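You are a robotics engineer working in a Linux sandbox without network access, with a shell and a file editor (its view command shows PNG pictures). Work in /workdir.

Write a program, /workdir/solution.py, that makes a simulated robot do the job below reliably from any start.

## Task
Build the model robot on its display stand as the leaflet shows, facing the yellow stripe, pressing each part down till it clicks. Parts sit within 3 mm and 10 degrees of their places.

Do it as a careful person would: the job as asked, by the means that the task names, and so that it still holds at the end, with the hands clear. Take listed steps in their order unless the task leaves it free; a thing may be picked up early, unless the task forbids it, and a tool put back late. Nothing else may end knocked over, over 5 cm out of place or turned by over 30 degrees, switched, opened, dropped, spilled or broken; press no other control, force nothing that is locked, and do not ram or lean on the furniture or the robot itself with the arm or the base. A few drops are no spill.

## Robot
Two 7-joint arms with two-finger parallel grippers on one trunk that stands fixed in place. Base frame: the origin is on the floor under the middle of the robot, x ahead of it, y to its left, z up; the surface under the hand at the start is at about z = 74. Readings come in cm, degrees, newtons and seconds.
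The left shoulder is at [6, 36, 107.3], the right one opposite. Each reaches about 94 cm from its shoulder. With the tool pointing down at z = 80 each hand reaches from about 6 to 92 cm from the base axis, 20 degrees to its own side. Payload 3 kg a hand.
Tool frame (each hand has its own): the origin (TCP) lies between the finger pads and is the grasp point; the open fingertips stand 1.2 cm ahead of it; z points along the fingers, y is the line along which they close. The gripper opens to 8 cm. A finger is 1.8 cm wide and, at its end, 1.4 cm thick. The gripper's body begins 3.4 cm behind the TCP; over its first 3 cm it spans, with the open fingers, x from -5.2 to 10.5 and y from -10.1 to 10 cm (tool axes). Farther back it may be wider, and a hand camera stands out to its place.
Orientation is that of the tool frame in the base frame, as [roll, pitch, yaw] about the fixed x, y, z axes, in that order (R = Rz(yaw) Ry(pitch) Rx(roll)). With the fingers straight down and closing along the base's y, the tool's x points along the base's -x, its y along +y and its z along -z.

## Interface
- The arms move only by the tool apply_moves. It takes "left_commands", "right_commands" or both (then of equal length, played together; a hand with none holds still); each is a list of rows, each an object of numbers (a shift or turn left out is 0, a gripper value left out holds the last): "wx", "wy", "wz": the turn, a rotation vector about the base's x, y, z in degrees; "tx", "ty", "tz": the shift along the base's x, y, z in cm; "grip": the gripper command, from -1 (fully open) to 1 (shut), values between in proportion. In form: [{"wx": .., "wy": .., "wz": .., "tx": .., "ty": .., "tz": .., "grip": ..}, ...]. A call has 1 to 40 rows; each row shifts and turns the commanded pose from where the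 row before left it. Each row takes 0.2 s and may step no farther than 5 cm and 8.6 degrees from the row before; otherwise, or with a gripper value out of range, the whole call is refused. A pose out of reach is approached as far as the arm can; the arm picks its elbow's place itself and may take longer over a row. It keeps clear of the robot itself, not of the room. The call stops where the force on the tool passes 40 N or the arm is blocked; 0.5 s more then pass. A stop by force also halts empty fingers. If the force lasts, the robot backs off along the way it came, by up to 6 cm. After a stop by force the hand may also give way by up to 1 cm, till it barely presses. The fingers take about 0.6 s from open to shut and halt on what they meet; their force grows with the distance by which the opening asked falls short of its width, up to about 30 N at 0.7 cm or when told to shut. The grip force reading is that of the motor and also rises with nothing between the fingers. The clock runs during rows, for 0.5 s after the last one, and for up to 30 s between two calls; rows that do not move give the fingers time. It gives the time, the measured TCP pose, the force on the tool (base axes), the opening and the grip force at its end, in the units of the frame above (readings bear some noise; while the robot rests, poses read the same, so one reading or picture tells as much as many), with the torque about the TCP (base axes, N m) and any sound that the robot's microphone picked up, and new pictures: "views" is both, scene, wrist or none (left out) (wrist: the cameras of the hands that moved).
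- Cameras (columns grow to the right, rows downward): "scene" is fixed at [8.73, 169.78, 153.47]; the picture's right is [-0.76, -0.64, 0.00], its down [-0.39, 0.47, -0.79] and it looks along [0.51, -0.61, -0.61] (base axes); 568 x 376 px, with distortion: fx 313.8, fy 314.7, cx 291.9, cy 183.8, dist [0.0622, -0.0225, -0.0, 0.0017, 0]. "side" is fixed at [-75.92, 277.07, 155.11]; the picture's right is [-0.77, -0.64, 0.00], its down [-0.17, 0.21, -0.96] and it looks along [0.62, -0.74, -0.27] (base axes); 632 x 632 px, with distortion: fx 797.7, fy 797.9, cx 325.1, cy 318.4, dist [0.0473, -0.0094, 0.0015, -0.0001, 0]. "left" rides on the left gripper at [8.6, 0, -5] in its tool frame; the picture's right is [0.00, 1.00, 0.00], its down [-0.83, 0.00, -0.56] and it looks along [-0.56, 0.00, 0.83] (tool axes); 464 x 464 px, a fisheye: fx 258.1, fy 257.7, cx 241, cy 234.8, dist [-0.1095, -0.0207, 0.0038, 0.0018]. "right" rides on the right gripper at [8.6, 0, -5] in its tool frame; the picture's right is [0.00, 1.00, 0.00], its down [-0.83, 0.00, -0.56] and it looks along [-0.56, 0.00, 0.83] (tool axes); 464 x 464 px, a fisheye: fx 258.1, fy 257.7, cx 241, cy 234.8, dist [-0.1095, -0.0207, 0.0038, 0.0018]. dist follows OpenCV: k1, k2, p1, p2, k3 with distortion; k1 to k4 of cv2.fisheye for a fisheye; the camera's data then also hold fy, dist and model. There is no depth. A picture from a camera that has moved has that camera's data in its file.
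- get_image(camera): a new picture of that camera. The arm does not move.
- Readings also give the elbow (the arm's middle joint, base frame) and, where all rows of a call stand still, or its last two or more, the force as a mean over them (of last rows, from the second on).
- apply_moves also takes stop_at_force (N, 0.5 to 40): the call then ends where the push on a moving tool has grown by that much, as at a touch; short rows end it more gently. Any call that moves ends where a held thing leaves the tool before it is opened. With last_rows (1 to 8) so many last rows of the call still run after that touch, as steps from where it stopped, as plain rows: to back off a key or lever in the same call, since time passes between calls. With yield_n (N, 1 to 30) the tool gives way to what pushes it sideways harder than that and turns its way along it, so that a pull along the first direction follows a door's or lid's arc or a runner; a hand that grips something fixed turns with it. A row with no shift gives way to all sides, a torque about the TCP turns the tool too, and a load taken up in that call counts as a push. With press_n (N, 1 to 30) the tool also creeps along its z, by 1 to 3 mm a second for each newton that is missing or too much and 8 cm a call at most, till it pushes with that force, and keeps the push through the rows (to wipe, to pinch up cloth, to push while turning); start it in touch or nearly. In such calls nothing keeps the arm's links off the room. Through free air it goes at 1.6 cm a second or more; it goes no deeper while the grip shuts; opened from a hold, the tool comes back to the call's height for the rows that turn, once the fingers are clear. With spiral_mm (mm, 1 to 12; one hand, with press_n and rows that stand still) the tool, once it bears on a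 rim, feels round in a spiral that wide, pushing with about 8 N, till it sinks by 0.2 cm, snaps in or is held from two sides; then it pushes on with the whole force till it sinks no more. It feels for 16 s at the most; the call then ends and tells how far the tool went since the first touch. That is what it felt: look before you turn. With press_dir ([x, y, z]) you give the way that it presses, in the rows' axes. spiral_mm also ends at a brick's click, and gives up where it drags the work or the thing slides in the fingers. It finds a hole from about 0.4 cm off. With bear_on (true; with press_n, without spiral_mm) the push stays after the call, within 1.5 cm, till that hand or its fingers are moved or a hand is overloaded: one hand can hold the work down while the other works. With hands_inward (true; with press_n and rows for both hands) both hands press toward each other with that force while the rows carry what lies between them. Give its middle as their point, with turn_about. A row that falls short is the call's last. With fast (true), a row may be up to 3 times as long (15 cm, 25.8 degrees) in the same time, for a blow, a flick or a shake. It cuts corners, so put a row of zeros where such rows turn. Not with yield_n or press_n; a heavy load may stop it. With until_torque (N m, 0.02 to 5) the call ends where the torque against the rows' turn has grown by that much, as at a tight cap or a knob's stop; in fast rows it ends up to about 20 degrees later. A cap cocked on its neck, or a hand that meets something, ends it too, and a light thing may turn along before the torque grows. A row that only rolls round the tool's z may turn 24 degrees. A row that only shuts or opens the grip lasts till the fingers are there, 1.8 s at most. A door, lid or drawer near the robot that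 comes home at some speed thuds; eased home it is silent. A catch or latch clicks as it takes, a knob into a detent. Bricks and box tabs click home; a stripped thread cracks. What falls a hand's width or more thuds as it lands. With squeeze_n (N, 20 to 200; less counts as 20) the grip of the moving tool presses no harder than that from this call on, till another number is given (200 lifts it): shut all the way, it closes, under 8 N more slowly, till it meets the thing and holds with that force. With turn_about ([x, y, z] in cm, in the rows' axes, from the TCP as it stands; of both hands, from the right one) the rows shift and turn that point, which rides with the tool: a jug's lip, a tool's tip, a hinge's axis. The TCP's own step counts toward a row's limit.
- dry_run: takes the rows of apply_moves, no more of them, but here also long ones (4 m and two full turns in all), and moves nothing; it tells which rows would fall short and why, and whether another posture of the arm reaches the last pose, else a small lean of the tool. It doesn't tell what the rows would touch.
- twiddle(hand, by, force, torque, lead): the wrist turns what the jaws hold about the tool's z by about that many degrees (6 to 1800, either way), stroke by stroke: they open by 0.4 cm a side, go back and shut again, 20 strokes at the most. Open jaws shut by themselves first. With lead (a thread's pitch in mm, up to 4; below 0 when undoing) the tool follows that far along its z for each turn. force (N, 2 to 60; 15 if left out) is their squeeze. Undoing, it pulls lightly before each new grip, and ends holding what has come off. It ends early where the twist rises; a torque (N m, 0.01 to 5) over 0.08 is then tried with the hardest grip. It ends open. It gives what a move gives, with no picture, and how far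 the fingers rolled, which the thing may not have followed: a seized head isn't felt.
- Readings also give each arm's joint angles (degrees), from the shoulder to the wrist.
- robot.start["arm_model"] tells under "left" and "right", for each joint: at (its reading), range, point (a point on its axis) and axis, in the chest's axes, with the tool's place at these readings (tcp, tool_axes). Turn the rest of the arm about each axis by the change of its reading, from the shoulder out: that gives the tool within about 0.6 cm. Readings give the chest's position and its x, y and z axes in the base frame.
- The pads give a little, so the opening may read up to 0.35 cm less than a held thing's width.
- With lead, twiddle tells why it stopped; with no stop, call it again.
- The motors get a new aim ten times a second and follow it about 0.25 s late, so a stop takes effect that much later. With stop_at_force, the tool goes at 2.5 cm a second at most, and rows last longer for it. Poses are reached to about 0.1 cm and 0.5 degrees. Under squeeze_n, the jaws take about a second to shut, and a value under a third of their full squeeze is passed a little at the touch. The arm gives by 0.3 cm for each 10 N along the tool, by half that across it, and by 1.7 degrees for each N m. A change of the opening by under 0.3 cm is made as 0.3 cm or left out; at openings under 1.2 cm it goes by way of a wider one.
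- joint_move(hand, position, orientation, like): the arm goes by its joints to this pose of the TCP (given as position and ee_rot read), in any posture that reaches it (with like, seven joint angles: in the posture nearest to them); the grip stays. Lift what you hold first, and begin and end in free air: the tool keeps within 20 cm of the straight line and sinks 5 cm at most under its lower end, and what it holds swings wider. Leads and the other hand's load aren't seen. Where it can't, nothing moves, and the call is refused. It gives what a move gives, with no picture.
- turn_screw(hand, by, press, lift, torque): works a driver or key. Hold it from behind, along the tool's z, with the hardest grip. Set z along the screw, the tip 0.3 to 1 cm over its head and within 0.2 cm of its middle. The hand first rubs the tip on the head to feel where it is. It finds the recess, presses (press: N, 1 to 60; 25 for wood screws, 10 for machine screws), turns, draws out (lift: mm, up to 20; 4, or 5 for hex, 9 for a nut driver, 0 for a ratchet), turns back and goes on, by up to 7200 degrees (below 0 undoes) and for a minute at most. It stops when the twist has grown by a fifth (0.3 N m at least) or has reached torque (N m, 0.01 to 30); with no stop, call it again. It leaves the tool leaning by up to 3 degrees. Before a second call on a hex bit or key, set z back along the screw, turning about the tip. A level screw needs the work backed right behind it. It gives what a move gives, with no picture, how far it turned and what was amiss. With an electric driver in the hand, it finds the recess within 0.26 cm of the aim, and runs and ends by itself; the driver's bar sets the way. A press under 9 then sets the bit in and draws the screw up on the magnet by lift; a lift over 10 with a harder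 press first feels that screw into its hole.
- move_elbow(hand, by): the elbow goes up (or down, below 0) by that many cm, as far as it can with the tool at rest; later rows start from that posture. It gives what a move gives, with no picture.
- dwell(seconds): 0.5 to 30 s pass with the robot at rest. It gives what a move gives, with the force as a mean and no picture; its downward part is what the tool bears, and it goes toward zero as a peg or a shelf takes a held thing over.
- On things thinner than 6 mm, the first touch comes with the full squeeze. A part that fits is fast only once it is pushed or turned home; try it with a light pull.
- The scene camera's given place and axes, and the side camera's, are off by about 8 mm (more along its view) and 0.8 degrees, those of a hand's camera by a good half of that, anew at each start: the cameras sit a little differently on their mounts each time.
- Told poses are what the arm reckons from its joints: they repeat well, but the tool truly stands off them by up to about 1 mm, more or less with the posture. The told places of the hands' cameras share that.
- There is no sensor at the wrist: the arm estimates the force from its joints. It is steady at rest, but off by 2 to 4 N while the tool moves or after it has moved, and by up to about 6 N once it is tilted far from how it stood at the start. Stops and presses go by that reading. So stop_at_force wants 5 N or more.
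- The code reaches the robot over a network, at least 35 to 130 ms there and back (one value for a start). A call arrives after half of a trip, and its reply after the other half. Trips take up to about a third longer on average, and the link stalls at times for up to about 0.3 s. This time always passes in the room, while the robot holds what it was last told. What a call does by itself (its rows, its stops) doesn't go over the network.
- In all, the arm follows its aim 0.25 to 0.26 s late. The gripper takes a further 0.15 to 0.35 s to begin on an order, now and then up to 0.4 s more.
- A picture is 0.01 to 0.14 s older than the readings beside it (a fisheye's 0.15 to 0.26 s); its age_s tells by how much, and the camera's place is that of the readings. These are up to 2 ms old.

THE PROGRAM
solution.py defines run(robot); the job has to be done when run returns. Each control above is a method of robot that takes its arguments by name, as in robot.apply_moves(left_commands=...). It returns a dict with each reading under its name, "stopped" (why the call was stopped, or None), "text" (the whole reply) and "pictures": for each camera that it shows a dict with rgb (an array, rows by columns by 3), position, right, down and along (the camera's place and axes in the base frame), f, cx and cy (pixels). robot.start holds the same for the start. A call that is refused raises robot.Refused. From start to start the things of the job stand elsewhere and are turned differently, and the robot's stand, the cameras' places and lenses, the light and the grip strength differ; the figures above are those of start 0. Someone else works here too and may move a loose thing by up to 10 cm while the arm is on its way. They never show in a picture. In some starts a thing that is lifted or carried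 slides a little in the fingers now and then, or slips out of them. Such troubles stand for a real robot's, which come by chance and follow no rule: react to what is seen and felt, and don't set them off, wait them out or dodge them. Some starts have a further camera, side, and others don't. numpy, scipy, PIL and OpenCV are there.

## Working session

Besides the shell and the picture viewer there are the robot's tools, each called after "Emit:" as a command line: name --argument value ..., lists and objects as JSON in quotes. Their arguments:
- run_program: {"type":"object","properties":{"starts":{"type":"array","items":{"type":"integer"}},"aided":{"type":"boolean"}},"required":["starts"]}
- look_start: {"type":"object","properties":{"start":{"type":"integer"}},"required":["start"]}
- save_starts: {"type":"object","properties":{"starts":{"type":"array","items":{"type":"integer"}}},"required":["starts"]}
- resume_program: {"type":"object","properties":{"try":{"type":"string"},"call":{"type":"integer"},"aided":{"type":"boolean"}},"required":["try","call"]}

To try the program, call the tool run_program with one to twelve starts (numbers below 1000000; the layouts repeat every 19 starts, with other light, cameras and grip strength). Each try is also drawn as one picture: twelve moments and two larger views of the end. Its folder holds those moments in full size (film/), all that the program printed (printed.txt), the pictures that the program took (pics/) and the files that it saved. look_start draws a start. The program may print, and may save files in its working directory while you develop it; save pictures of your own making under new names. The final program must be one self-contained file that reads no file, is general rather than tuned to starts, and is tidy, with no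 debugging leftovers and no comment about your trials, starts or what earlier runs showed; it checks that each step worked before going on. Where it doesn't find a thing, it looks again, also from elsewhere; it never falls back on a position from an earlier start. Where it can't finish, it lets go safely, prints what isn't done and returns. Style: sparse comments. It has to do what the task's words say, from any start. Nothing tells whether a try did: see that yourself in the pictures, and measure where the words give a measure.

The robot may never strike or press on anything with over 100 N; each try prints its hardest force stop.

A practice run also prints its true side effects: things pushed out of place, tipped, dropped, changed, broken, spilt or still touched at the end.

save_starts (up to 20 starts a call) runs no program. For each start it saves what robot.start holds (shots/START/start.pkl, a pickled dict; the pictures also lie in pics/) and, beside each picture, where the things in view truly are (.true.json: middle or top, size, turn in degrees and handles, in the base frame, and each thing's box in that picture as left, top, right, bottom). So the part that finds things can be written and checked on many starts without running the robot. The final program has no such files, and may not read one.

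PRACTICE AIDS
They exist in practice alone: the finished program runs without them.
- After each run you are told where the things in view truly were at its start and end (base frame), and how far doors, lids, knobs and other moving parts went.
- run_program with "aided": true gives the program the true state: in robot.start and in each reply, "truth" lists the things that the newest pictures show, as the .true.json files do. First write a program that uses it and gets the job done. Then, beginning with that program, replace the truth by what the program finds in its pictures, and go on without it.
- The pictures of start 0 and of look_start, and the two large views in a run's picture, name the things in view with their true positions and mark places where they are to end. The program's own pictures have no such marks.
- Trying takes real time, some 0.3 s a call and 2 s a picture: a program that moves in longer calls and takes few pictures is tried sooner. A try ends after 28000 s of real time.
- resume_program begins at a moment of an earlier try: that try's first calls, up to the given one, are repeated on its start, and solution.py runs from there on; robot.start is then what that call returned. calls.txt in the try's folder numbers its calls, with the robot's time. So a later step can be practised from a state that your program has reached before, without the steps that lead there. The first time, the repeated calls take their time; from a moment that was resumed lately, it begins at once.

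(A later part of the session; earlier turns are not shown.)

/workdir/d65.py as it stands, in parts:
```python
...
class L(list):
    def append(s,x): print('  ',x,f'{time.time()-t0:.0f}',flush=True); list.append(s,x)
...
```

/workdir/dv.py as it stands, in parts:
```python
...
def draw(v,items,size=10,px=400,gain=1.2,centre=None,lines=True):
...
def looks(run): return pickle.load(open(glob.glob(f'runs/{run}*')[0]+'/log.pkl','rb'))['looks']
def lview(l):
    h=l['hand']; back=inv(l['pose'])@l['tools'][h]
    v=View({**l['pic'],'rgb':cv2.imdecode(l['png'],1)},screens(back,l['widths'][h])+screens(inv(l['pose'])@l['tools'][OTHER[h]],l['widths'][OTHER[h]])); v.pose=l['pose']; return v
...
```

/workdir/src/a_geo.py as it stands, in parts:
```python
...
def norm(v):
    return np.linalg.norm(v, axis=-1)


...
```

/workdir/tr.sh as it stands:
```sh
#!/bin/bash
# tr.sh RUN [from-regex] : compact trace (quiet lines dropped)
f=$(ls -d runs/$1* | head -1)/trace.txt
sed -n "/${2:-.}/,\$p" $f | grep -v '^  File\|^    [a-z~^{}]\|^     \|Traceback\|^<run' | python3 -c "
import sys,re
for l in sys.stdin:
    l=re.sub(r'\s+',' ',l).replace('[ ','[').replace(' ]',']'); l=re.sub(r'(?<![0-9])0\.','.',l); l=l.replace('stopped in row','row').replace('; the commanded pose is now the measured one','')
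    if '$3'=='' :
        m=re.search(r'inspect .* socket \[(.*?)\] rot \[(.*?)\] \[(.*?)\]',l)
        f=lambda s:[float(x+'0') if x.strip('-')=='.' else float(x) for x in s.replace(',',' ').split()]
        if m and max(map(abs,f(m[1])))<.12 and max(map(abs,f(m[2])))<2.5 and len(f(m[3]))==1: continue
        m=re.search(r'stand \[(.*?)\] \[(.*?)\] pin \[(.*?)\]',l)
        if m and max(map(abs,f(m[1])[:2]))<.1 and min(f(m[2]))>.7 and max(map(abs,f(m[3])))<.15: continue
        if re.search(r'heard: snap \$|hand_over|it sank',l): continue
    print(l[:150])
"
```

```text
truly, at the end (base frame, cm): red trimmed leg middle [71.6, -7.7, 80.0], turned -89.0 degrees; green trimmed leg middle [71.6, -12.3, 80.0], turned -90.0 degrees; robot waist middle [72.1, -10.0, 84.2], turned -90.0 degrees; robot chest middle [72.9, -10.0, 87.3], turned -90.0 degrees; robot backpack middle [75.0, -10.0, 88.3], turned -90.0 degrees; red trimmed arm middle [70.0, -5.3, 86.1], turned -90.0 degrees; red shoulder guard middle [72.1, -4.7, 89.5], turned -89.0 degrees; green trimmed arm middle [70.0, -14.7, 86.1], turned -90.0 degrees; green shoulder guard middle [72.2, -15.3, 89.5], turned 90.0 degrees; robot head middle [72.2, -10.0, 90.7], turned -90.0 degrees; yellow beacon middle [72.2, -10.0, 92.7], turned 136.0 degrees; robot shield middle [67.1, -15.5, 84.5], turned -88.0 degrees; robot mallet middle [67.4, -4.5, 87.3], turned -89.0 degrees; wind-up radio crank middle [75.3, 45.4, 83.9], turned to -0.0 degrees (shut 0.0, open 360.0); spares drawer middle [68.1, -80.4, 102.4], slid to 0.0 (shut 0.0, open 9.5); washers drawer middle [68.1, -80.4, 108.3], slid to 0.0 (shut 0.0, open 9.5)
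truly, parts that move: spares drawer slides from 0 (shut) to 95 (open) mm: 0 at the start, 0 to 0 on the way, 0 at the end; washers drawer slides from 0 (shut) to 95 (open) mm: 0 at the start, 0 to 0 on the way, 0 at the end; cells drawer slides from 0 (shut) to 95 (open) mm: -0 at the start, -0 to -0 on the way, -0 at the end; calculator plus button slides from 0 (shut) to 2 (open) mm: -0 at the start, -0 to -0 on the way, -0 at the end; calculator clear button slides from 0 (shut) to 2 (open) mm: -0 at the start, -0 to -0 on the way, -0 at the end; calculator zero button slides from 0 (shut) to 2 (open) mm: -0 at the start, -0 to -0 on the way, -0 at the end; calculator equals button slides from 0 (shut) to 2 (open) mm: -0 at the start, -0 to -0 on the way, -0 at the end; wind-up radio crank turns from 0 (shut) to 360 (open) degrees: -0 at the start, -0 to -0 on the way, -0 at the end
All parts are on the model.
built 13 calls 1074 pictures 166 cpu 396 min 49 MB 263

start 118: the program ran to its end; ended at 1465 s after 889 calls; force stops 0; side effects: none; picture: runs/027_start118/film.png
truly, at the start (base frame, cm): red trimmed leg middle [58.3, 8.7, 76.4], turned 14.0 degrees; green trimmed leg middle [57.1, -35.7, 76.3], turned 86.0 degrees; robot waist middle [56.8, 18.8, 76.0], turned 174.0 degrees; robot chest middle [71.0, 18.9, 77.3], turned -178.0 degrees; robot backpack middle [70.4, 32.1, 75.8], turned -11.0 degrees; red trimmed arm middle [75.8, 12.7, 76.7], turned 51.0 degrees; red shoulder guard middle [57.2, 26.6, 75.6], turned -103.0 degrees; green trimmed arm middle [67.4, -17.8, 76.2], turned -89.0 degrees; green shoulder guard middle [73.3, -50.1, 75.3], turned -7.0 degrees; robot head middle [79.2, -34.9, 76.4], turned 167.0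 degrees; yellow beacon middle [68.3, -26.6, 75.5], turned -73.0 degrees; robot shield middle [67.5, -42.8, 75.9], turned -127.0 degrees; robot mallet middle [69.9, -36.9, 75.6], turned -100.0 degrees; calculator clear button middle [84.1, 14.0, 75.6], slid to -0.0 (shut 0.0, open 0.2); calculator zero button middle [84.1, 11.3, 75.6], slid to -0.0 (shut 0.0, open 0.2); calculator equals button middle [84.1, 8.6, 75.6], slid to -0.0 (shut 0.0, open 0.2)
truly, at the end (base frame, cm): red trimmed leg middle [71.6, -2.7, 80.0], turned -90.0 degrees; green trimmed leg middle [71.6, -7.3, 80.0], turned -90.0 degrees; robot waist middle [72.1, -5.0, 84.2], turned -90.0 degrees; robot chest middle [72.9, -5.0, 87.3], turned -90.0 degrees; robot backpack middle [75.0, -4.9, 88.3], turned -90.0 degrees; red trimmed arm middle [69.9, -0.3, 86.1], turned -89.0 degrees; red shoulder guard middle [57.2, 26.6, 75.6], turned -103.0 degrees; green trimmed arm middle [70.0, -9.6, 86.1], turned -90.0 degrees; green shoulder guard middle [73.3, -50.2, 75.3], turned -6.0 degrees; robot head middle [72.1, -5.0, 90.8], turned -90.0 degrees; yellow beacon middle [82.3, -7.2, 74.8], turned 8.0 degrees; robot shield middle [67.6, -42.8, 75.9], turned -127.0 degrees; robot mallet middle [70.0, -36.9, 75.6], turned -100.0 degrees; spares drawer middle [68.1, -75.4, 102.4], slid to 0.0 (shut 0.0, open 9.5); washers drawer middle [68.1, -75.4, 108.3], slid to 0.0 (shut 0.0, open 9.5); wind-up radio crank middle [76.7, 50.6, 83.9], turned to -0.0 degrees (shut 0.0, open 360.0)
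truly, parts that move: calculator clear button slides from 0 (shut) to 2 (open) mm: -0 at the start, -0 to -0 on the way, -0 at the end; calculator zero button slides from 0 (shut) to 2 (open) mm: -0 at the start, -0 to -0 on the way, -0 at the end; calculator equals button slides from 0 (shut) to 2 (open) mm: -0 at the start, -0 to -0 on the way, -0 at the end; spares drawer slides from 0 (shut) to 95 (open) mm: 0 at the start, 0 to 0 on the way, 0 at the end; calculator plus button slides from 0 (shut) to 2 (open) mm: -0 at the start, -0 to -0 on the way, -0 at the end; wind-up radio crank turns from 0 (shut) to 360 (open) degrees: -0 at the start, -0 to -0 on the way, -0 at the end; washers drawer slides from 0 (shut) to 95 (open) mm: 0 at the start, 0 to 0 on the way, 0 at the end; right pencil drawer slides from 0 (shut) to 300 (open) mm: 0 at the start, 0 to 0 on the way, 0 at the end
Cannot go on: the beacon is nowhere to be seen.
Not fitted: beacon, green guard, red guard, mallet, shield.
built 8 calls 889 pictures 160 cpu 332 min 37 MB 322

start 119: the program ran to its end; ended at 1991 s after 1415 calls; force stops 0; side effects: none; picture: runs/027_start119/film.png
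truly, at the start (base frame, cm): red trimmed leg middle [65.8, 6.7, 76.4], turned -106.0 degrees; green trimmed leg middle [62.9, -28.7, 76.3], turned 73.0 degrees; robot waist middle [64.3, 16.2, 76.0], turned 18.0 degrees; robot chest middle [69.1, 34.3, 77.3], turned -100.0 degrees; robot backpack middle [65.4, 46.6, 75.8], turned -56.0 degrees; red trimmed arm middle [78.2, 19.4, 78.1], turned -84.0 degrees; red shoulder guard middle [65.7, 24.0, 75.6], turned -155.0 degrees; green trimmed arm middle [78.0, -15.4, 76.2], turned -19.0 degrees; green shoulder guard middle [77.8, -8.7, 75.6], turned 33.0 degrees; robot head middle [68.1, -4.5, 76.4], turned -174.0 degrees; yellow beacon middle [60.1, -25.5, 74.9], turned -138.0 degrees; robot shield middle [84.9, -20.4, 75.9], turned 137.0 degrees; robot mallet middle [64.5, -35.1, 75.6], turned 79.0 degrees; blue craft board middle [73.5, 5.0, 76.2], turned -90.0 degrees; display stand middle [77.0, 5.0, 75.8], turned -90.0 degrees; wind-up radio crank middle [79.7, 56.1, 83.9], turned to -0.0 degrees (shut 0.0, open 360.0)
truly, at the end (base frame, cm): red trimmed leg middle [76.6, 7.0, 80.0], turned -88.0 degrees; green trimmed leg middle [76.8, 2.4, 80.0], turned -88.0 degrees; robot waist middle [77.2, 4.7, 84.2], turned -88.0 degrees; robot chest middle [78.1, 4.8, 87.3], turned -88.0 degrees; robot backpack middle [80.1, 4.8, 88.3], turned -88.0 degrees; red trimmed arm middle [75.0, 9.3, 86.1], turned -88.0 degrees; red shoulder guard middle [77.1, 10.0, 89.5], turned -88.0 degrees; green trimmed arm middle [75.3, 0.0, 86.1], turned -88.0 degrees; green shoulder guard middle [77.5, -0.6, 89.5], turned 92.0 degrees; robot head middle [77.3, 4.7, 90.8], turned -88.0 degrees; yellow beacon middle [77.3,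 4.7, 92.7], turned 65.0 degrees; robot shield middle [72.4, -1.0, 84.5], turned -85.0 degrees; robot mallet middle [72.4, 10.0, 87.3], turned -88.0 degrees; wind-up radio crank middle [79.7, 56.1, 83.9], turned to -0.0 degrees (shut 0.0, open 360.0); spares drawer middle [73.1, -65.4, 102.4], slid to 0.0 (shut 0.0, open 9.5); washers drawer middle [73.1, -65.4, 108.3], slid to 0.0 (shut 0.0, open 9.5)
truly, parts that move: wind-up radio crank turns from 0 (shut) to 360 (open) degrees: -0 at the start, -0 to -0 on the way, -0 at the end; spares drawer slides from 0 (shut) to 95 (open) mm: 0 at the start, 0 to 0 on the way, 0 at the end; washers drawer slides from 0 (shut) to 95 (open) mm: 0 at the start, 0 to 0 on the way, 0 at the end; cells drawer slides from 0 (shut) to 95 (open) mm: -0 at the start, -0 to -0 on the way, -0 at the end; calculator plus button slides from 0 (shut) to 2 (open) mm: -0 at the start, -0 to -0 on the way, -0 at the end; calculator clear button slides from 0 (shut) to 2 (open) mm: -0 at the start, -0 to -0 on the way, -0 at the end; calculator zero button slides from 0 (shut) to 2 (open) mm: -0 at the start, -0 to -0 on the way, -0 at the end; calculator equals button slides from 0 (shut) to 2 (open) mm: -0 at the start, -0 to -0 on the way, -0 at the end
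All parts are on the model.
built 13 calls 1415 pictures 150 cpu 252 min 49 MB 279

start 120: the program ran to its end; ended at 1927 s after 1107 calls; force stops 0; side effects: none; picture: runs/027_start120/film.png
truly, at the start (base frame, cm): red trimmed leg middle [44.8, -2.1, 76.4], turned 167.0 degrees; green trimmed leg middle [61.6, -39.1, 76.3], turned 77.0 degrees; robot waist middle [51.3, 17.9, 76.0], turned 107.0 degrees; robot chest middle [59.7, 15.1, 77.3], turned -86.0 degrees; robot backpack middle [64.1, 23.1, 75.8], turned -144.0 degrees; red trimmed arm middle [49.2, 8.5, 76.7], turned -116.0 degrees; red shoulder guard middle [42.0, 18.5, 75.6], turned 165.0 degrees; green trimmed arm middle [57.6, -26.9, 76.2], turned 102.0 degrees; green shoulder guard middle [43.5, -30.0, 75.6], turned -154.0 degrees; robot head middle [54.9, -54.9, 76.2], turned -27.0 degrees; yellow beacon middle [66.9, -25.8, 74.7], turned -13.0 degrees; robot shield middle [45.2, -47.8, 75.9], turned -135.0 degrees; robot mallet middle [64.6, -34.2, 75.6], turned -45.0 degrees; calculator clear button middle [69.1, 9.0, 75.6], slid to -0.0 (shut 0.0, open 0.2); calculator zero button middle [69.1, 6.3, 75.6], slid to -0.0 (shut 0.0, open 0.2); calculator equals button middle [69.1, 3.6, 75.6], slid to -0.0 (shut 0.0, open 0.2)
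truly, at the end (base frame, cm): red trimmed leg middle [56.6, -7.8, 80.0], turned -89.0 degrees; green trimmed leg middle [56.6, -12.4, 80.0], turned -89.0 degrees; robot waist middle [57.1, -10.1, 84.2], turned -90.0 degrees; robot chest middle [57.9, -10.1, 87.3], turned -90.0 degrees; robot backpack middle [60.0, -10.1, 88.3], turned -90.0 degrees; red trimmed arm middle [55.0, -5.4, 86.1], turned -90.0 degrees; red shoulder guard middle [57.2, -4.8, 89.5], turned -90.0 degrees; green trimmed arm middle [55.0, -14.8, 86.1], turned -89.0 degrees; green shoulder guard middle [57.2, -15.4, 89.5], turned -90.0 degrees; robot head middle [57.2, -10.1, 90.8], turned -90.0 degrees; yellow beacon middle [57.2, -10.1, 92.7], turned 161.0 degrees; robot shield middle [52.1, -15.6, 84.5], turned -91.0 degrees; robot mallet middle [52.5, -4.5, 87.3], turned -90.0 degrees; wind-up radio crank middle [61.1, 46.2, 83.9], turned to -0.0 degrees (shut 0.0, open 360.0); spares drawer middle [53.1, -80.4, 102.4], slid to 0.0 (shut 0.0, open 9.5); folded glasses middle [50.2, -64.7, 76.1], turned -13.0 degrees
truly, parts that move: calculator clear button slides from 0 (shut) to 2 (open) mm: -0 at the start, -0 to -0 on the way, -0 at the end; calculator zero button slides from 0 (shut) to 2 (open) mm: -0 at the start, -0 to -0 on the way, -0 at the end; calculator equals button slides from 0 (shut) to 2 (open) mm: -0 at the start, -0 to -0 on the way, -0 at the end; spares drawer slides from 0 (shut) to 95 (open) mm: 0 at the start, 0 to 0 on the way, 0 at the end; washers drawer slides from 0 (shut) to 95 (open) mm: 0 at the start, 0 to 0 on the way, 0 at the end; calculator plus button slides from 0 (shut) to 2 (open) mm: -0 at the start, -0 to -0 on the way, -0 at the end; wind-up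 radio crank turns from 0 (shut) to 360 (open) degrees: -0 at the start, -0 to -0 on the way, -0 at the end; right pencil drawer slides from 0 (shut) to 300 (open) mm: 0 at the start, 0 to 0 on the way, 0 at the end
All parts are on the model.
built 13 calls 1107 pictures 170 cpu 380 min 46 MB 300

start 121: the program ran to its end; ended at 1727 s after 977 calls; force stops 0; side effects: none; picture: runs/027_start121/film.png
truly, at the start (base frame, cm): red trimmed leg middle [40.5, -1.4, 75.8], turned 169.0 degrees; green trimmed leg middle [54.8, -22.6, 76.3], turned 23.0 degrees; robot waist middle [61.6, 22.4, 76.0], turned 99.0 degrees; robot chest middle [43.5, 34.5, 77.3], turned 87.0 degrees; robot backpack middle [66.4, 36.1, 75.8], turned 40.0 degrees; red trimmed arm middle [43.3, 8.2, 76.7], turned -139.0 degrees; red shoulder guard middle [52.7, 31.6, 75.6], turned -13.0 degrees; green trimmed arm middle [41.9, -10.7, 75.9], turned 170.0 degrees; green shoulder guard middle [50.8, -13.8, 75.6], turned -79.0 degrees; robot head middle [44.2, -39.8, 76.4], turned 56.0 degrees; yellow beacon middle [43.6, -26.5, 75.5], turned -1.0 degrees; robot shield middle [56.1, -37.3, 75.9], turned 6.0 degrees; robot mallet middle [64.0, -25.0, 75.6], turned -93.0 degrees; robot leaflet middle [77.9, -23.0, 87.3], turned -90.0 degrees; calculator clear button middle [69.1, 19.1, 75.6], slid to -0.0 (shut 0.0, open 0.2); calculator zero button middle [69.1, 16.4, 75.6], slid to -0.0 (shut 0.0, open 0.2)
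truly, at the end (base frame, cm): red trimmed leg middle [56.6, 2.4, 80.0], turned -89.0 degrees; green trimmed leg middle [56.6, -2.2, 80.0], turned -89.0 degrees; robot waist middle [57.1, 0.1, 84.2], turned -90.0 degrees; robot chest middle [58.0, 0.1, 87.3], turned -90.0 degrees; robot backpack middle [60.0, 0.1, 88.3], turned -90.0 degrees; red trimmed arm middle [55.0, 4.8, 86.1], turned -89.0 degrees; red shoulder guard middle [57.2, 5.4, 89.5], turned -89.0 degrees; green trimmed arm middle [55.1, -4.6, 86.1], turned -89.0 degrees; green shoulder guard middle [57.3, -5.2, 89.5], turned -90.0 degrees; robot head middle [57.2, 0.1, 90.7], turned -89.0 degrees; yellow beacon middle [57.2, 0.1, 92.7], turned -112.0 degrees; robot shield middle [52.1, -5.4, 84.5], turned -90.0 degrees; robot mallet middle [52.5, 5.6, 87.3], turned -89.0 degrees; wind-up radio crank middle [58.5, 55.6, 83.9], turned to -0.0 degrees (shut 0.0, open 360.0); spares drawer middle [53.1, -70.4, 102.4], slid to 0.0 (shut 0.0, open 9.5); washers drawer middle [53.1, -70.4, 108.3], slid to 0.0 (shut 0.0, open 9.5)
truly, parts that move: calculator clear button slides from 0 (shut) to 2 (open) mm: -0 at the start, -0 to -0 on the way, -0 at the end; calculator zero button slides from 0 (shut) to 2 (open) mm: -0 at the start, -0 to -0 on the way, -0 at the end; spares drawer slides from 0 (shut) to 95 (open) mm: 0 at the start, 0 to 0 on the way, 0 at the end; calculator plus button slides from 0 (shut) to 2 (open) mm: -0 at the start, -0 to -0 on the way, -0 at the end; calculator equals button slides from 0 (shut) to 2 (open) mm: -0 at the start, -0 to -0 on the way, -0 at the end; wind-up radio crank turns from 0 (shut) to 360 (open) degrees: -0 at the start, -0 to -0 on the way, -0 at the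 end; wind-up radio mode switch slides from 0 (shut) to 16 (open) mm: 0 at the start, 0 to 0 on the way, 0 at the end; washers drawer slides from 0 (shut) to 95 (open) mm: 0 at the start, 0 to 0 on the way, 0 at the end
All parts are on the model.
built 13 calls 977 pictures 140 cpu 327 min 45 MB 264

start 122: the program ran to its end; ended at 2087 s after 1127 calls; force stops 0; side effects: none; picture: runs/027_start122/film.png
truly, at the start (base frame, cm): red trimmed leg middle [42.9, 2.4, 76.4], turned 28.0 degrees; green trimmed leg middle [54.6, -36.8, 76.3], turned 6.0 degrees; robot waist middle [40.5, -3.7, 75.7], turned 90.0 degrees; robot chest middle [64.0, 17.6, 77.3], turned -58.0 degrees; robot backpack middle [59.4, 32.7, 75.8], turned -101.0 degrees; red trimmed arm middle [51.7, 2.0, 76.7], turned -175.0 degrees; red shoulder guard middle [41.6, 25.5, 75.6], turned -167.0 degrees; green trimmed arm middle [52.9, -24.0, 76.2], turned 4.0 degrees; green shoulder guard middle [57.0, -46.7, 75.6], turned -118.0 degrees; robot head middle [63.7, -49.1, 76.4], turned -179.0 degrees; yellow beacon middle [64.3, -39.6, 75.5], turned 37.0 degrees; robot shield middle [40.9, -32.0, 75.8], turned -116.0 degrees; robot mallet middle [46.8, -46.7, 75.6], turned 59.0 degrees; robot leaflet middle [77.4, -34.7, 87.3], turned -91.0 degrees; blue craft board middle [53.5, -10.0, 76.2], turned -90.0 degrees; display stand middle [57.0, -10.0, 75.8], turned -90.0 degrees
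truly, at the end (base frame, cm): red trimmed leg middle [55.8, -12.0, 80.0], turned -85.0 degrees; green trimmed leg middle [56.2, -16.6, 80.0], turned -84.0 degrees; robot waist middle [56.5, -14.3, 84.2], turned -85.0 degrees; robot chest middle [57.4, -14.2, 87.3], turned -85.0 degrees; robot backpack middle [59.4, -14.0, 88.4], turned -85.0 degrees; red trimmed arm middle [54.0, -9.8, 86.1], turned -85.0 degrees; red shoulder guard middle [56.1, -9.0, 89.5], turned -85.0 degrees; green trimmed arm middle [54.9, -19.1, 86.1], turned -85.0 degrees; green shoulder guard middle [57.1, -19.6, 89.5], turned 96.0 degrees; robot head middle [56.6, -14.3, 90.8], turned -85.0 degrees; yellow beacon middle [56.6, -14.3, 92.7], turned -139.0 degrees; robot shield middle [52.0, -20.2, 84.5], turned -85.0 degrees; robot mallet middle [51.4, -9.2, 87.3], turned -85.0 degrees; wind-up radio crank middle [60.9, 41.7, 83.9], turned to -0.0 degrees (shut 0.0, open 360.0); spares drawer middle [53.1, -80.4, 102.4], slid to 0.0 (shut 0.0, open 9.5); washers drawer middle [53.1, -80.4, 108.3], slid to 0.0 (shut 0.0, open 9.5)
truly, parts that move: spares drawer slides from 0 (shut) to 95 (open) mm: 0 at the start, 0 to 0 on the way, 0 at the end; washers drawer slides from 0 (shut) to 95 (open) mm: 0 at the start, 0 to 0 on the way, 0 at the end; calculator plus button slides from 0 (shut) to 2 (open) mm: -0 at the start, -0 to -0 on the way, -0 at the end; calculator clear button slides from 0 (shut) to 2 (open) mm: -0 at the start, -0 to -0 on the way, -0 at the end; calculator zero button slides from 0 (shut) to 2 (open) mm: -0 at the start, -0 to -0 on the way, -0 at the end; calculator equals button slides from 0 (shut) to 2 (open) mm: -0 at the start, -0 to -0 on the way, -0 at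 the end; wind-up radio crank turns from 0 (shut) to 360 (open) degrees: -0 at the start, -0 to -0 on the way, -0 at the end; wind-up radio mode switch slides from 0 (shut) to 16 (open) mm: 0 at the start, 0 to 0 on the way, 0 at the end
All parts are on the model.
built 13 calls 1127 pictures 171 cpu 365 min 50 MB 290

start 123: the program ran to its end; ended at 1655 s after 1031 calls; force stops 0; side effects: none; picture: runs/027_start123/film.png
truly, at the start (base frame, cm): red trimmed leg middle [53.1, 15.3, 76.4], turned 1.0 degrees; green trimmed leg middle [53.7, -12.2, 76.3], turned -134.0 degrees; robot waist middle [54.2, 25.5, 76.0], turned 179.0 degrees; robot chest middle [63.5, 26.0, 77.3], turned 96.0 degrees; robot backpack middle [54.9, 38.9, 75.8], turned -12.0 degrees; red trimmed arm middle [48.8, 6.2, 76.1], turned 177.0 degrees; red shoulder guard middle [51.9, 30.7, 75.6], turned 41.0 degrees; green trimmed arm middle [62.1, -44.6, 75.9], turned -122.0 degrees; green shoulder guard middle [70.1, -15.2, 75.6], turned -82.0 degrees; robot head middle [52.7, -39.0, 76.4], turned 4.0 degrees; yellow beacon middle [57.1, -23.8, 75.5], turned -49.0 degrees; robot shield middle [70.7, -26.3, 75.9], turned 137.0 degrees; robot mallet middle [63.0, -22.5, 75.6], turned -34.0 degrees; robot leaflet middle [87.9, -23.0, 87.3], turned -90.0 degrees; display stand middle [67.0, 0.0, 75.8], turned -90.0 degrees; blue craft board middle [63.5, 0.0, 76.2], turned -90.0 degrees
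truly, at the end (base frame, cm): red trimmed leg middle [66.6, 2.3, 80.0], turned -89.0 degrees; green trimmed leg middle [66.6, -2.2, 80.0], turned -90.0 degrees; robot waist middle [67.2, 0.1, 84.2], turned -90.0 degrees; robot chest middle [68.0, 0.1, 87.3], turned -90.0 degrees; robot backpack middle [70.1, 0.1, 88.4], turned -90.0 degrees; red trimmed arm middle [65.0, 4.7, 86.1], turned -89.0 degrees; red shoulder guard middle [67.2, 5.3, 89.5], turned -89.0 degrees; green trimmed arm middle [65.1, -4.6, 86.1], turned -89.0 degrees; green shoulder guard middle [67.3, -5.3, 89.5], turned -90.0 degrees; robot head middle [67.3, 0.0, 90.7], turned -90.0 degrees; yellow beacon middle [67.2, 0.0, 92.7], turned 160.0 degrees; robot shield middle [62.2, -5.5, 84.5], turned -88.0 degrees; robot mallet middle [62.5, 5.5, 87.3], turned -90.0 degrees; wind-up radio crank middle [70.8, 57.0, 83.9], turned to -0.0 degrees (shut 0.0, open 360.0); spares drawer middle [63.1, -70.4, 102.4], slid to 0.0 (shut 0.0, open 9.5); washers drawer middle [63.1, -70.4, 108.3], slid to 0.0 (shut 0.0, open 9.5)
truly, parts that move: spares drawer slides from 0 (shut) to 95 (open) mm: 0 at the start, 0 to 0 on the way, 0 at the end; washers drawer slides from 0 (shut) to 95 (open) mm: 0 at the start, 0 to 0 on the way, 0 at the end; cells drawer slides from 0 (shut) to 95 (open) mm: -0 at the start, -0 to -0 on the way, -0 at the end; calculator plus button slides from 0 (shut) to 2 (open) mm: -0 at the start, -0 to -0 on the way, -0 at the end; calculator clear button slides from 0 (shut) to 2 (open) mm: -0 at the start, -0 to -0 on the way, -0 at the end; calculator zero button slides from 0 (shut) to 2 (open) mm: -0 at the start, -0 to -0 on the way, -0 at the end; calculator equals button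 slides from 0 (shut) to 2 (open) mm: -0 at the start, -0 to -0 on the way, -0 at the end; wind-up radio crank turns from 0 (shut) to 360 (open) degrees: -0 at the start, -0 to -0 on the way, -0 at the end
All parts are on the model.
built 13 calls 1031 pictures 147 cpu 220 min 42 MB 281

start 124: the program ran to its end; ended at 1549 s after 933 calls; force stops 0; side effects: none; picture: runs/027_start124/film.png
truly, at the start (base frame, cm): red trimmed leg middle [60.6, 21.8, 76.4], turned -19.0 degrees; green trimmed leg middle [50.0, -27.5, 75.9], turned -180.0 degrees; robot waist middle [74.0, 14.7, 76.0], turned 114.0 degrees; robot chest middle [64.8, 30.9, 77.3], turned 93.0 degrees; robot backpack middle [65.8, 38.9, 75.8], turned 114.0 degrees; red trimmed arm middle [55.1, -3.9, 76.7], turned 157.0 degrees; red shoulder guard middle [56.6, 9.1, 75.6], turned -73.0 degrees; green trimmed arm middle [64.7, -17.2, 76.2], turned -2.0 degrees; green shoulder guard middle [74.0, -15.6, 75.6], turned 158.0 degrees; robot head middle [50.4, -17.8, 76.1], turned 77.0 degrees; yellow beacon middle [73.6, -33.7, 75.5], turned -10.0 degrees; robot shield middle [64.8, -37.0, 75.9], turned -105.0 degrees; robot mallet middle [64.8, -26.5, 75.6], turned -67.0 degrees; robot leaflet middle [87.5, -24.0, 87.3], turned -90.0 degrees; display stand middle [67.0, 0.0, 75.8], turned -90.0 degrees; blue craft board middle [63.5, 0.0, 76.2], turned -90.0 degrees
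truly, at the end (base frame, cm): red trimmed leg middle [66.6, 2.3, 80.0], turned -89.0 degrees; green trimmed leg middle [66.6, -2.3, 80.0], turned -89.0 degrees; robot waist middle [67.1, 0.0, 84.2], turned -89.0 degrees; robot chest middle [68.0, 0.0, 87.3], turned -89.0 degrees; robot backpack middle [70.0, 0.0, 88.3], turned -90.0 degrees; red trimmed arm middle [65.0, 4.6, 86.1], turned -89.0 degrees; red shoulder guard middle [67.2, 5.3, 89.5], turned -89.0 degrees; green trimmed arm middle [65.1, -4.7, 86.1], turned -89.0 degrees; green shoulder guard middle [67.3, -5.3, 89.5], turned -89.0 degrees; robot head middle [67.2, 0.0, 90.7], turned -89.0 degrees; yellow beacon middle [67.2, 0.0, 92.7], turned -156.0 degrees; robot shield middle [62.2, -5.6, 84.5], turned -90.0 degrees; robot mallet middle [62.5, 5.4, 87.3], turned -89.0 degrees; wind-up radio crank middle [68.4, 51.5, 83.9], turned to -0.0 degrees (shut 0.0, open 360.0); spares drawer middle [63.1, -70.4, 102.4], slid to 0.0 (shut 0.0, open 9.5); washers drawer middle [63.1, -70.4, 108.3], slid to 0.0 (shut 0.0, open 9.5)
truly, parts that move: spares drawer slides from 0 (shut) to 95 (open) mm: 0 at the start, 0 to 0 on the way, 0 at the end; washers drawer slides from 0 (shut) to 95 (open) mm: 0 at the start, 0 to 0 on the way, 0 at the end; cells drawer slides from 0 (shut) to 95 (open) mm: -0 at the start, -0 to -0 on the way, -0 at the end; calculator plus button slides from 0 (shut) to 2 (open) mm: -0 at the start, -0 to -0 on the way, -0 at the end; calculator clear button slides from 0 (shut) to 2 (open) mm: -0 at the start, -0 to -0 on the way, -0 at the end; calculator zero button slides from 0 (shut) to 2 (open) mm: -0 at the start, -0 to -0 on the way, -0 at the end; calculator equals button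 slides from 0 (shut) to 2 (open) mm: -0 at the start, -0 to -0 on the way, -0 at the end; wind-up radio crank turns from 0 (shut) to 360 (open) degrees: -0 at the start, -0 to -0 on the way, -0 at the end
All parts are on the model.
built 13 calls 933 pictures 134 cpu 225 min 39 MB 260

start 125: the program ran to its end; ended at 2006 s after 1163 calls; force stops 0; side effects: none; picture: runs/027_start125/film.png
truly, at the start (base frame, cm): red trimmed leg middle [54.5, 1.9, 75.4], turned 140.0 degrees; green trimmed leg middle [57.5, -22.8, 76.3], turned 50.0 degrees; robot waist middle [76.1, 3.1, 76.0], turned 34.0 degrees; robot chest middle [74.0, 22.5, 77.3], turned -100.0 degrees; robot backpack middle [58.9, 31.5, 75.8], turned -8.0 degrees; red trimmed arm middle [58.5, -14.0, 76.7], turned 138.0 degrees; red shoulder guard middle [61.3, 7.2, 75.6], turned 47.0 degrees; green trimmed arm middle [58.9, -46.1, 76.2], turned 38.0 degrees; green shoulder guard middle [69.2, -36.1, 75.6], turned -113.0 degrees; robot head middle [79.4, -21.7, 76.4], turned -6.0 degrees; yellow beacon middle [82.3, -44.4, 74.9], turned 54.0 degrees; robot shield middle [55.7, -34.9, 75.8], turned -57.0 degrees; robot mallet middle [78.8, -51.5, 75.6], turned 69.0 degrees; wind-up radio crank middle [73.8, 42.1, 83.9], turned to -0.0 degrees (shut 0.0, open 360.0); wind-up radio mode switch middle [70.3, 43.1, 77.1], slid to 0.0 (shut 0.0, open 1.6); calculator clear button middle [84.1, 9.1, 75.6], slid to -0.0 (shut 0.0, open 0.2)
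truly, at the end (base frame, cm): red trimmed leg middle [71.6, -7.7, 80.0], turned -90.0 degrees; green trimmed leg middle [71.6, -12.3, 80.0], turned -90.0 degrees; robot waist middle [72.2, -10.0, 84.2], turned -90.0 degrees; robot chest middle [73.0, -10.0, 87.3], turned -90.0 degrees; robot backpack middle [75.1, -10.0, 88.3], turned -90.0 degrees; red trimmed arm middle [70.0, -5.4, 86.1], turned -90.0 degrees; red shoulder guard middle [72.2, -4.7, 89.6], turned -90.0 degrees; green trimmed arm middle [70.1, -14.7, 86.1], turned -89.0 degrees; green shoulder guard middle [72.3, -15.3, 89.6], turned -90.0 degrees; robot head middle [72.3, -10.0, 90.7], turned -90.0 degrees; yellow beacon middle [72.2, -10.0, 92.7], turned -79.0 degrees; robot shield middle [67.2, -15.6, 84.5], turned -91.0 degrees; robot mallet middle [67.5, -4.6, 87.4], turned -89.0 degrees; wind-up radio crank middle [73.8, 42.1, 83.9], turned to -0.0 degrees (shut 0.0, open 360.0); spares drawer middle [68.1, -80.4, 102.4], slid to 0.0 (shut 0.0, open 9.5); folded glasses middle [64.3, -64.9, 76.1], turned 36.0 degrees
truly, parts that move: wind-up radio crank turns from 0 (shut) to 360 (open) degrees: -0 at the start, -0 to -0 on the way, -0 at the end; wind-up radio mode switch slides from 0 (shut) to 16 (open) mm: 0 at the start, 0 to 0 on the way, 0 at the end; calculator clear button slides from 0 (shut) to 2 (open) mm: -0 at the start, -0 to -0 on the way, -0 at the end; spares drawer slides from 0 (shut) to 95 (open) mm: 0 at the start, 0 to 0 on the way, 0 at the end; washers drawer slides from 0 (shut) to 95 (open) mm: 0 at the start, 0 to 0 on the way, 0 at the end; calculator plus button slides from 0 (shut) to 2 (open) mm: -0 at the start, -0 to -0 on the way, -0 at the end; calculator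 zero button slides from 0 (shut) to 2 (open) mm: -0 at the start, -0 to -0 on the way, -0 at the end; calculator equals button slides from 0 (shut) to 2 (open) mm: -0 at the start, -0 to -0 on the way, -0 at the end
All parts are on the model.
built 13 calls 1163 pictures 183 cpu 422 min 50 MB 318
```

```bash
cd /workdir && grep -E "TROUBLE|ERROR|ARM NEAR|STOP|find_stand" runs/027*/trace.txt | sed 's/runs.027_start//; s/.trace.txt//' | cut -c1-150; grep -c 'no way' runs/027*/trace.txt | grep -v ':0'; grep -c poke runs/027*/trace.txt | grep -v ':0'; ./tr.sh 027_start118 'BEACON' | cut -c1-120 | head -60
```

```text
115:[70]  TROUBLE the green leg slipped out of the left hand []
115:[624]  TROUBLE the beacon slipped out of the left hand []
117:[736]  TROUBLE the red guard slipped out of the left hand []
117:[896]  TROUBLE the mallet slipped out of the left hand []
118:[230]  TROUBLE the chest is no longer where it was [0.93, -0.02, -0.6]
118:[658]  TROUBLE the beacon slipped out of the right hand []
118:[886]  TROUBLE the beacon is nowhere to be seen [0.46, 0.54, 0.23]
119:[239]  TROUBLE the chest is no longer where it was [0.93, 0.06, -0.61]
119:[827]  TROUBLE the red guard does not find its peg [0.79]
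119:[1311]  TROUBLE the shield does not find its peg [0.84]
120:[60]  TROUBLE the green leg is no longer where it was [0.11, 0.14, -0.6]
120:[167]  TROUBLE the red leg slipped out of the right hand []
120:[333]  TROUBLE the backpack slipped out of the left hand []
120:[609]    STOP row 8 (right hand): the force on the tool changed by as much as was asked [array([-1., -0., -0.])]
120:[610]  TROUBLE the right hand did not get hold of the beacon [0.29, 0.29, 0.84]
120:[717]  TROUBLE the green guard slipped out of the left hand []
120:[922]  TROUBLE the mallet slipped out of the right hand []
122:[397]  TROUBLE the green arm does not find its peg [0.73]
122:[407]  TROUBLE the stand is not where it was [-0.46, -0.47]
122:[409]   find_stand
122:[562]  TROUBLE the head slipped out of the right hand []
122:[621]  TROUBLE the head slipped out of the right hand []
123:[87]  TROUBLE the green leg slipped out of the right hand []
123:[112]    STOP row 7 (left hand): the held thing left the tool [array([ 1., -1.,  0.])]
123:[113]  TROUBLE the green leg slipped out of the left hand [0.3, -0.01, 1.0]
123:[912]  TROUBLE the shield slipped out of the right hand []
runs/027_start115/trace.txt:1
runs/027_start114/trace.txt:1
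[616] BEACON t 939 cpu 113 
[623] search [95, 96] beacon missing [] best .97 off {'beacon': .1} 1s 
[631] seized right close x [.25 .92 1.29] [-.3 -.9 -.3] w 1.6 1.4 like [.79] 
[633] inspect right [98] socket [.35 .02 .04] rot [.1 17.2 -.] [.67, -.04, .85, .75, -.38, -.05, .7, .7] 
[633] plan right lay 13.8 tilt 40 5s 
[633] lay 
[636] inspect right [99] socket [-.01 -. -.01] rot [-. .8 .] [1.02, 1.11, .98, 1.11, .98, .46, 1.05, 1.11] 
[646] search [100, 101] beacon missing [] best 1.02 off {'beacon': .1} 1s 
[654] seized right close y [. . 1.75] [. . -1.] w 1.56 1.43 like [1.02] 
[656] plan right seat .6 tilt 0 3s 
[658] TROUBLE the beacon slipped out of the right hand [] 
[665] search [104, 105] beacon missing ['beacon'] best .32 off {} 7s 
[665] search [104, 105] beacon missing ['beacon'] best .78 off {} 6s 
[665] survey 
[689] search [104, 105, 106, 107, 108, 109, 110, 111] 5 missing ['beacon'] best 1.27 off {} 19s 
[689] survey 
[713] search [104, 105, 112, 113, 114, 115, 116, 117] 5 missing ['beacon'] best 1.22 off {} 20s 
[713] survey 
[737] search [104, 105, 118, 119, 120, 121, 122, 123] 5 missing ['beacon'] best 1.25 off {} 19s 
[737] survey 
[761] search [104, 105, 124, 125, 126, 127, 128, 129] 5 missing ['beacon'] best 1.24 off {} 17s 
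[761] survey 
[785] search [104, 105, 130, 131, 132, 133, 134, 135] 5 missing ['beacon'] best 1.27 off {} 19s 
[785] survey 
[810] search [104, 105, 136, 137, 138, 139, 140, 141] 5 missing ['beacon'] best 1.27 off {} 20s 
[810] survey 
[835] search [104, 105, 142, 143, 144, 145, 146, 147] 5 missing ['beacon'] best 1.27 off {} 20s 
[835] survey 
[861] search [104, 105, 148, 149, 150, 151, 152, 153] 5 missing ['beacon'] best 1.24 off {} 18s 
[861] survey 
[886] search [104, 105, 154, 155, 156, 157, 158, 159] 5 missing ['beacon'] best 1.26 off {} 18s 
[886] TROUBLE the beacon is nowhere to be seen [.46, .54, .23] 
```

```bash
cd /workdir && export OMP_NUM_THREADS=1 && cat src/e_desk.py && grep -n "def overlook" -A22 src/g_bearings.py && cat > d70.py <<'E'
from dv import *
L=looks(sys.argv[1]); c=eval(sys.argv[2]); ims=[]
for n in map(int,sys.argv[3:]):
    v=lview(L[n]); im=draw(v,[],10,200,centre=c,lines=False); cv2.putText(im,f'{n} {norm(v.eye-c):.0f}',(3,14),0,.5,(255,255,0)); ims.append(im)
ims+=[ims[0]*0]*(-len(ims)%6)
cv2.imwrite('v/a.png',np.vstack([np.hstack(ims[i:i+6]) for i in range(0,len(ims),6)])[...,::-1])
E
python3 d70.py 027_start118 '(82.3,-7.2,74.8)' $(seq 104 121)
```

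```text
from d_arm import *


# ---------------------------------------------------------------- the work place

# In the mat's frame: the mat, the desk, margins round them where other things stand, the wall and its cabinet.
ROOM = [(-12, 12, -44, 44, -.8, 0), (-15, 60, -90, 90, -10, -.8), (26, 60, -90, 90, 0, 12), (-15, 60, 56, 90, 0, 14),
        (-15, 60, -90, -56, 0, 12), (-15, 26, -56, -51, 0, 3), (-99, 60, -90, -75, 0, 90), (-10, 60, -90, -61, 20, 52)]
LEAFLET_LEAN = 36


@lru_cache(None)
def model(built):
    """The stand with the parts built so far."""
    return Shape(SOLIDS['stand'] + [solid._replace(corners=solid.corners + SEATS[name])
                                    for name in built for solid in SOLIDS[name]])


def blobs(views, mat, xs, ys, z, colours):
    """The patches of some colours on the desk, each as its places in the mat's frame."""
    places = lattice(xs, ys, [z])
    found = (desk_map(views, apply(mat, places), colours) > .55).reshape(len(xs), -1)
    labels, count = ndimage.label(ndimage.binary_opening(found))
    return [places[labels.ravel() == k + 1] for k in range(count)]


def find_leaflet(views, mat):
    sheets = blobs(views, mat, np.arange(12, 20, .2), np.arange(-56, 56, .2), -.8, [WHITE, GREY])
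    sheet = max(sheets, key=lambda places: np.ptp(places[:, 1]), default=None)
    if sheet is None or np.ptp(sheet[:, 1]) < 40:
        foot, right, left = 14, -56, 56
    else:
        foot = np.median([sheet[sheet[:, 1] == y, 0].min() for y in np.unique(sheet[:, 1])]) - .3
        right, left = sheet[:, 1].min() - 2, sheet[:, 1].max() + 2
    return boxes([(0, 6, right, left, 0, 34)], mat @ shift([foot, 0, -.8]) @ turn(Y, LEAFLET_LEAN))


def find_posts(views, mat):
    found = []
    for places in blobs(views, mat, np.arange(-11, 11, .2), np.arange(-43, 43, .2), .2, [WOOD]):
        middle = np.median(places, 0)
        wooden = desk_map(views, apply(mat, middle + np.arange(12)[:, None] * .4 * Z), [WOOD])
        if len(places) > 12:
            found.append(np.repeat(middle * (1, 1, 0), 2) + (-1, 1, -1, 1, 0, .7 + .4 * np.r_[wooden > .8 * wooden[0], False].argmin()))
    return boxes(np.reshape(found, (-1, 6)), mat)


def find_clutter(views, mat):
    """Tall boxes over the bulky things that stand just beyond the mat's ends."""
    xs, ys, found = np.arange(-12, 18, .5), np.arange(45, 64, .5), []
    for side in (1, -1):
        covered = desk_map(views, apply(mat, lattice(xs, side * ys, [-.8])), [WOOD, BLUE]) < .4
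        bulky = ndimage.binary_opening(covered.reshape(len(xs), -1), np.ones((9, 9)))
        found += [(x - 1, x + 2.5, *sorted((side * (ys[row.argmax()] - 1), side * 62)), 0, 12)
                  for x, row in zip(xs[::4], bulky.reshape(-1, 4, len(ys)).any(1)) if row[:24].any()]
    return boxes(np.reshape(found, (-1, 6)), mat)


class Desk:
    """What is known of the mat, the stand, the loose parts and what else is in the way."""

    def __init__(self, views, mat, stand):
        self.mat, self.stand = mat, stand
        self.parts, self.built, self.misses = {}, (), []
        self.leaflet = find_leaflet(views, mat)
        self.fixtures = joined(boxes(ROOM, mat), self.leaflet, find_posts(views, mat), find_clutter(views, mat))

    def seat(self, name):
        return self.stand @ shift(SEATS[name])

    def ground(self, points, ramp=2.5):
        beyond = (np.abs(apply(inv(self.mat), points)[:, :2]) - (12, 44)).max(1)
        x, y = np.abs(apply(inv(self.stand), points)[:, :2]).T
        on_stand = (x < 6.8) & (y < 5.8) & (x + y < 10.2)
        return MAT_TOP + 1.4 * on_stand - MAT_THICKNESS * np.clip((beyond + .3) / ramp, 0, 1)

    def bodies(self, near, but=None):
        """The things that may hide what is at a point."""
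        return [(model(self.built), self.stand)] + [(SHAPES[name], T) for name, T in self.parts.items()
                                                    if name != but and norm(T[:3, 3] - near) < 13]

    def things(self, but=None):
        return joined(boxes(model(self.built).bounds, self.stand),
                      *(boxes(SHAPES[name].bounds, T) for name, T in self.parts.items() if name != but))

    def obstacles(self, but=None):
        return joined(self.fixtures, self.things(but))

    def overlaps(self, name, T, others):
        core = SHAPES[name].bounds + np.tile((.3, -.3), 3)
        return gaps(boxes(core[(np.diff(core)[:, ::2] > 0).all(1)], T[None]), others, .1)[0] < 0

    def mimicry(self, name, T, view):
        """The share of a part's solids that have the same colour behind them on the model."""
        shape, built, back = SHAPES[name], model(self.built), inv(self.stand)
        eye = apply(back, view.eye)
        depth, which, _ = built.cast(eye, apply(back @ T, shape.bounds.reshape(-1, 3, 2).mean(2)) - eye)
        return np.mean(np.isfinite(depth) & (built.colours[which] == shape.colours))

    def weigh(self, name, T, views):
        """A part's likeness, lowered where it would sink in, float or lean, may be the model, or was reached for in vain."""
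        bodies = self.bodies(T[:3, 3])
        like = likeness(views, SHAPES[name], T, bodies[:1])
        if .25 < like.quality < .75 and len(bodies) > 1:
            like = Likeness(*np.mean([like, likeness(views, SHAPES[name], T, bodies)], 0))
        corners = apply(T, SHAPES[name].corners)
        lowest = (corners[:, 2] - self.ground(corners, .3)).min()
        doubt = .4 * max(-.2 - lowest, 0) + .15 * np.clip(lowest - .25, 0, 1) + .03 * (T[2, 2] < .8)
        doubt += .08 * (self.ground(corners) > MAT_TOP).all() + .5 * np.mean([self.mimicry(name, T, view) for view in views]) ** 2
        doubt += .15 * np.clip(-.3 - gaps(boxes(SHAPES[name].bounds, T[None]), self.leaflet)[0], 0, 2)
        ups = [(rest @ symmetries(name))[:, 2, :3] for rest in rests(name, 0)]
        doubt += .1 * (angle(np.vstack(ups), T[2, :3]).min() > 25)
        doubt += .12 * sum(apart(T, missed, SHAPES[name].middle)[0] < 2.5 for missed in self.misses)
        return like._replace(quality=min(like.quality, 2 * like.edges) - doubt)

    def guess(self, name, T):
        """Takes a part to lie on the mat below a pose."""
        self.parts[name] = shift([*apply(T, SHAPES[name].middle)[:2], MAT_TOP]) @ rests(name, 4)[0]

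    def review(self, views, near, but):
        """Looks anew for the parts near a point that the pictures do not show at their places."""
        for name, T in list(self.parts.items()):
            middle, bodies = apply(T, SHAPES[name].middle), self.bodies(T[:3, 3], name)
            seeing = [view for view in views if view.clear(middle[None], bodies)[0] and angle(view.eye - middle, Z) < 55]
            if name != but and norm(middle - near) < 16 and seeing and likeness(seeing, SHAPES[name], T, bodies).quality < .2:
                self.search(views, [name], middle[:2] - 12, middle[:2] + 12)

    def search(self, views, names, low, high, cell=CELL, count=6, on_stand=False, lowest=.45):
        """Finds loose parts, the clearest first; what is found is ruled out for the others."""
        for name in names:
            self.parts.pop(name, None)
        hiding = [(model(self.built), self.stand)]
        sweep, found = Sweep(views, low, high, self.ground, hiding, cell), []
        sweep.cover(self.leaflet._replace(half=self.leaflet.half + 2.5), 1, .5)
        if not on_stand:
            sweep.cover(boxes([(-7, 7, -6, 6, -3, 3)], self.stand), 0)
        for least, number, leaning in ((.75, count, False), (.62, 2 * count, False), (lowest, 3 * count, True)):
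            taken = self.things()
            sweep.cover(taken, 1.1)
            for name in set(names) - set(self.parts):
                for T in sweep.guesses(name, number) + (sweep.guesses(name, 2 * count, True) if leaning else []):
                    seeing, T = settled(views, SHAPES[name], T, hiding)
                    if seeing:
                        found.append((self.weigh(name, T, seeing), name, T))
            assigned = set(self.parts)
            for like, name, T in sorted(found, key=lambda f: -f[0].score):
                if name not in assigned and like.quality > lowest and not self.overlaps(name, T, taken):
                    assigned.add(name)
                    taken = joined(taken, boxes(SHAPES[name].bounds, T))
                    if like.quality > least:
                        self.parts[name] = T
            if set(names) <= set(self.parts):
                break
42:def overlook(rig, hand, middle, obstacles, visit=0):
43-    """Pictures of one half of the desk; each visit takes them from other places."""
44-    views = []
45-    for y in np.array([8, 22, 36]) + 7 * (visit % 2):
46-        eye = middle + ((-10, SIDE[hand] * y, 27), (-4, SIDE[hand] * y, 23), (-14, SIDE[hand] * y, 22))[visit % 3]
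47-        yaw, pitch = lattice((0, 25, 50), (0, 12, 24)).T
48-        poses = shift(eye) @ turn(Z, -SIDE[hand] * yaw) @ turn(Y, -pitch) @ DOWN @ shift(-rig.mount[hand][:3, 3])
49-        poses[:, 2, 3] += np.maximum(2.5 - gaps(gripper(poses, 8), obstacles), 0) * 2
50-        try:
51-            rig.take(hand, poses, pitch / 12 + yaw / 50 + 10 * (rig.chain[hand].inverse(poses)[1] < 12), obstacles)
52-        except NoWay:
53-            continue
54-        views.append(rig.look(hand))
55-    return views
56-
57-
58-def get_bearings(rig):
59-    """Calibrates both cameras on the stand and the mat's grid. Gives the desk, the hands' resting poses and the views."""
60-    stand = first_sight(rig)
61-    middle = stand[:3, 3] - (3.5, 0, 1.4)
62-    parks = {hand: shift(middle + (-10, SIDE[hand] * 41, 28)) @ DOWN for hand in HANDS}
63-    rough = joined(boxes(ROOM + [(-15, 26, -56, 56, 0, 6)], shift(middle)),
64-                   boxes([(0, 6, -56, 56, 0, 34)], shift(middle + (13.8, 0, -.8)) @ turn(Y, LEAFLET_LEAN)))
```

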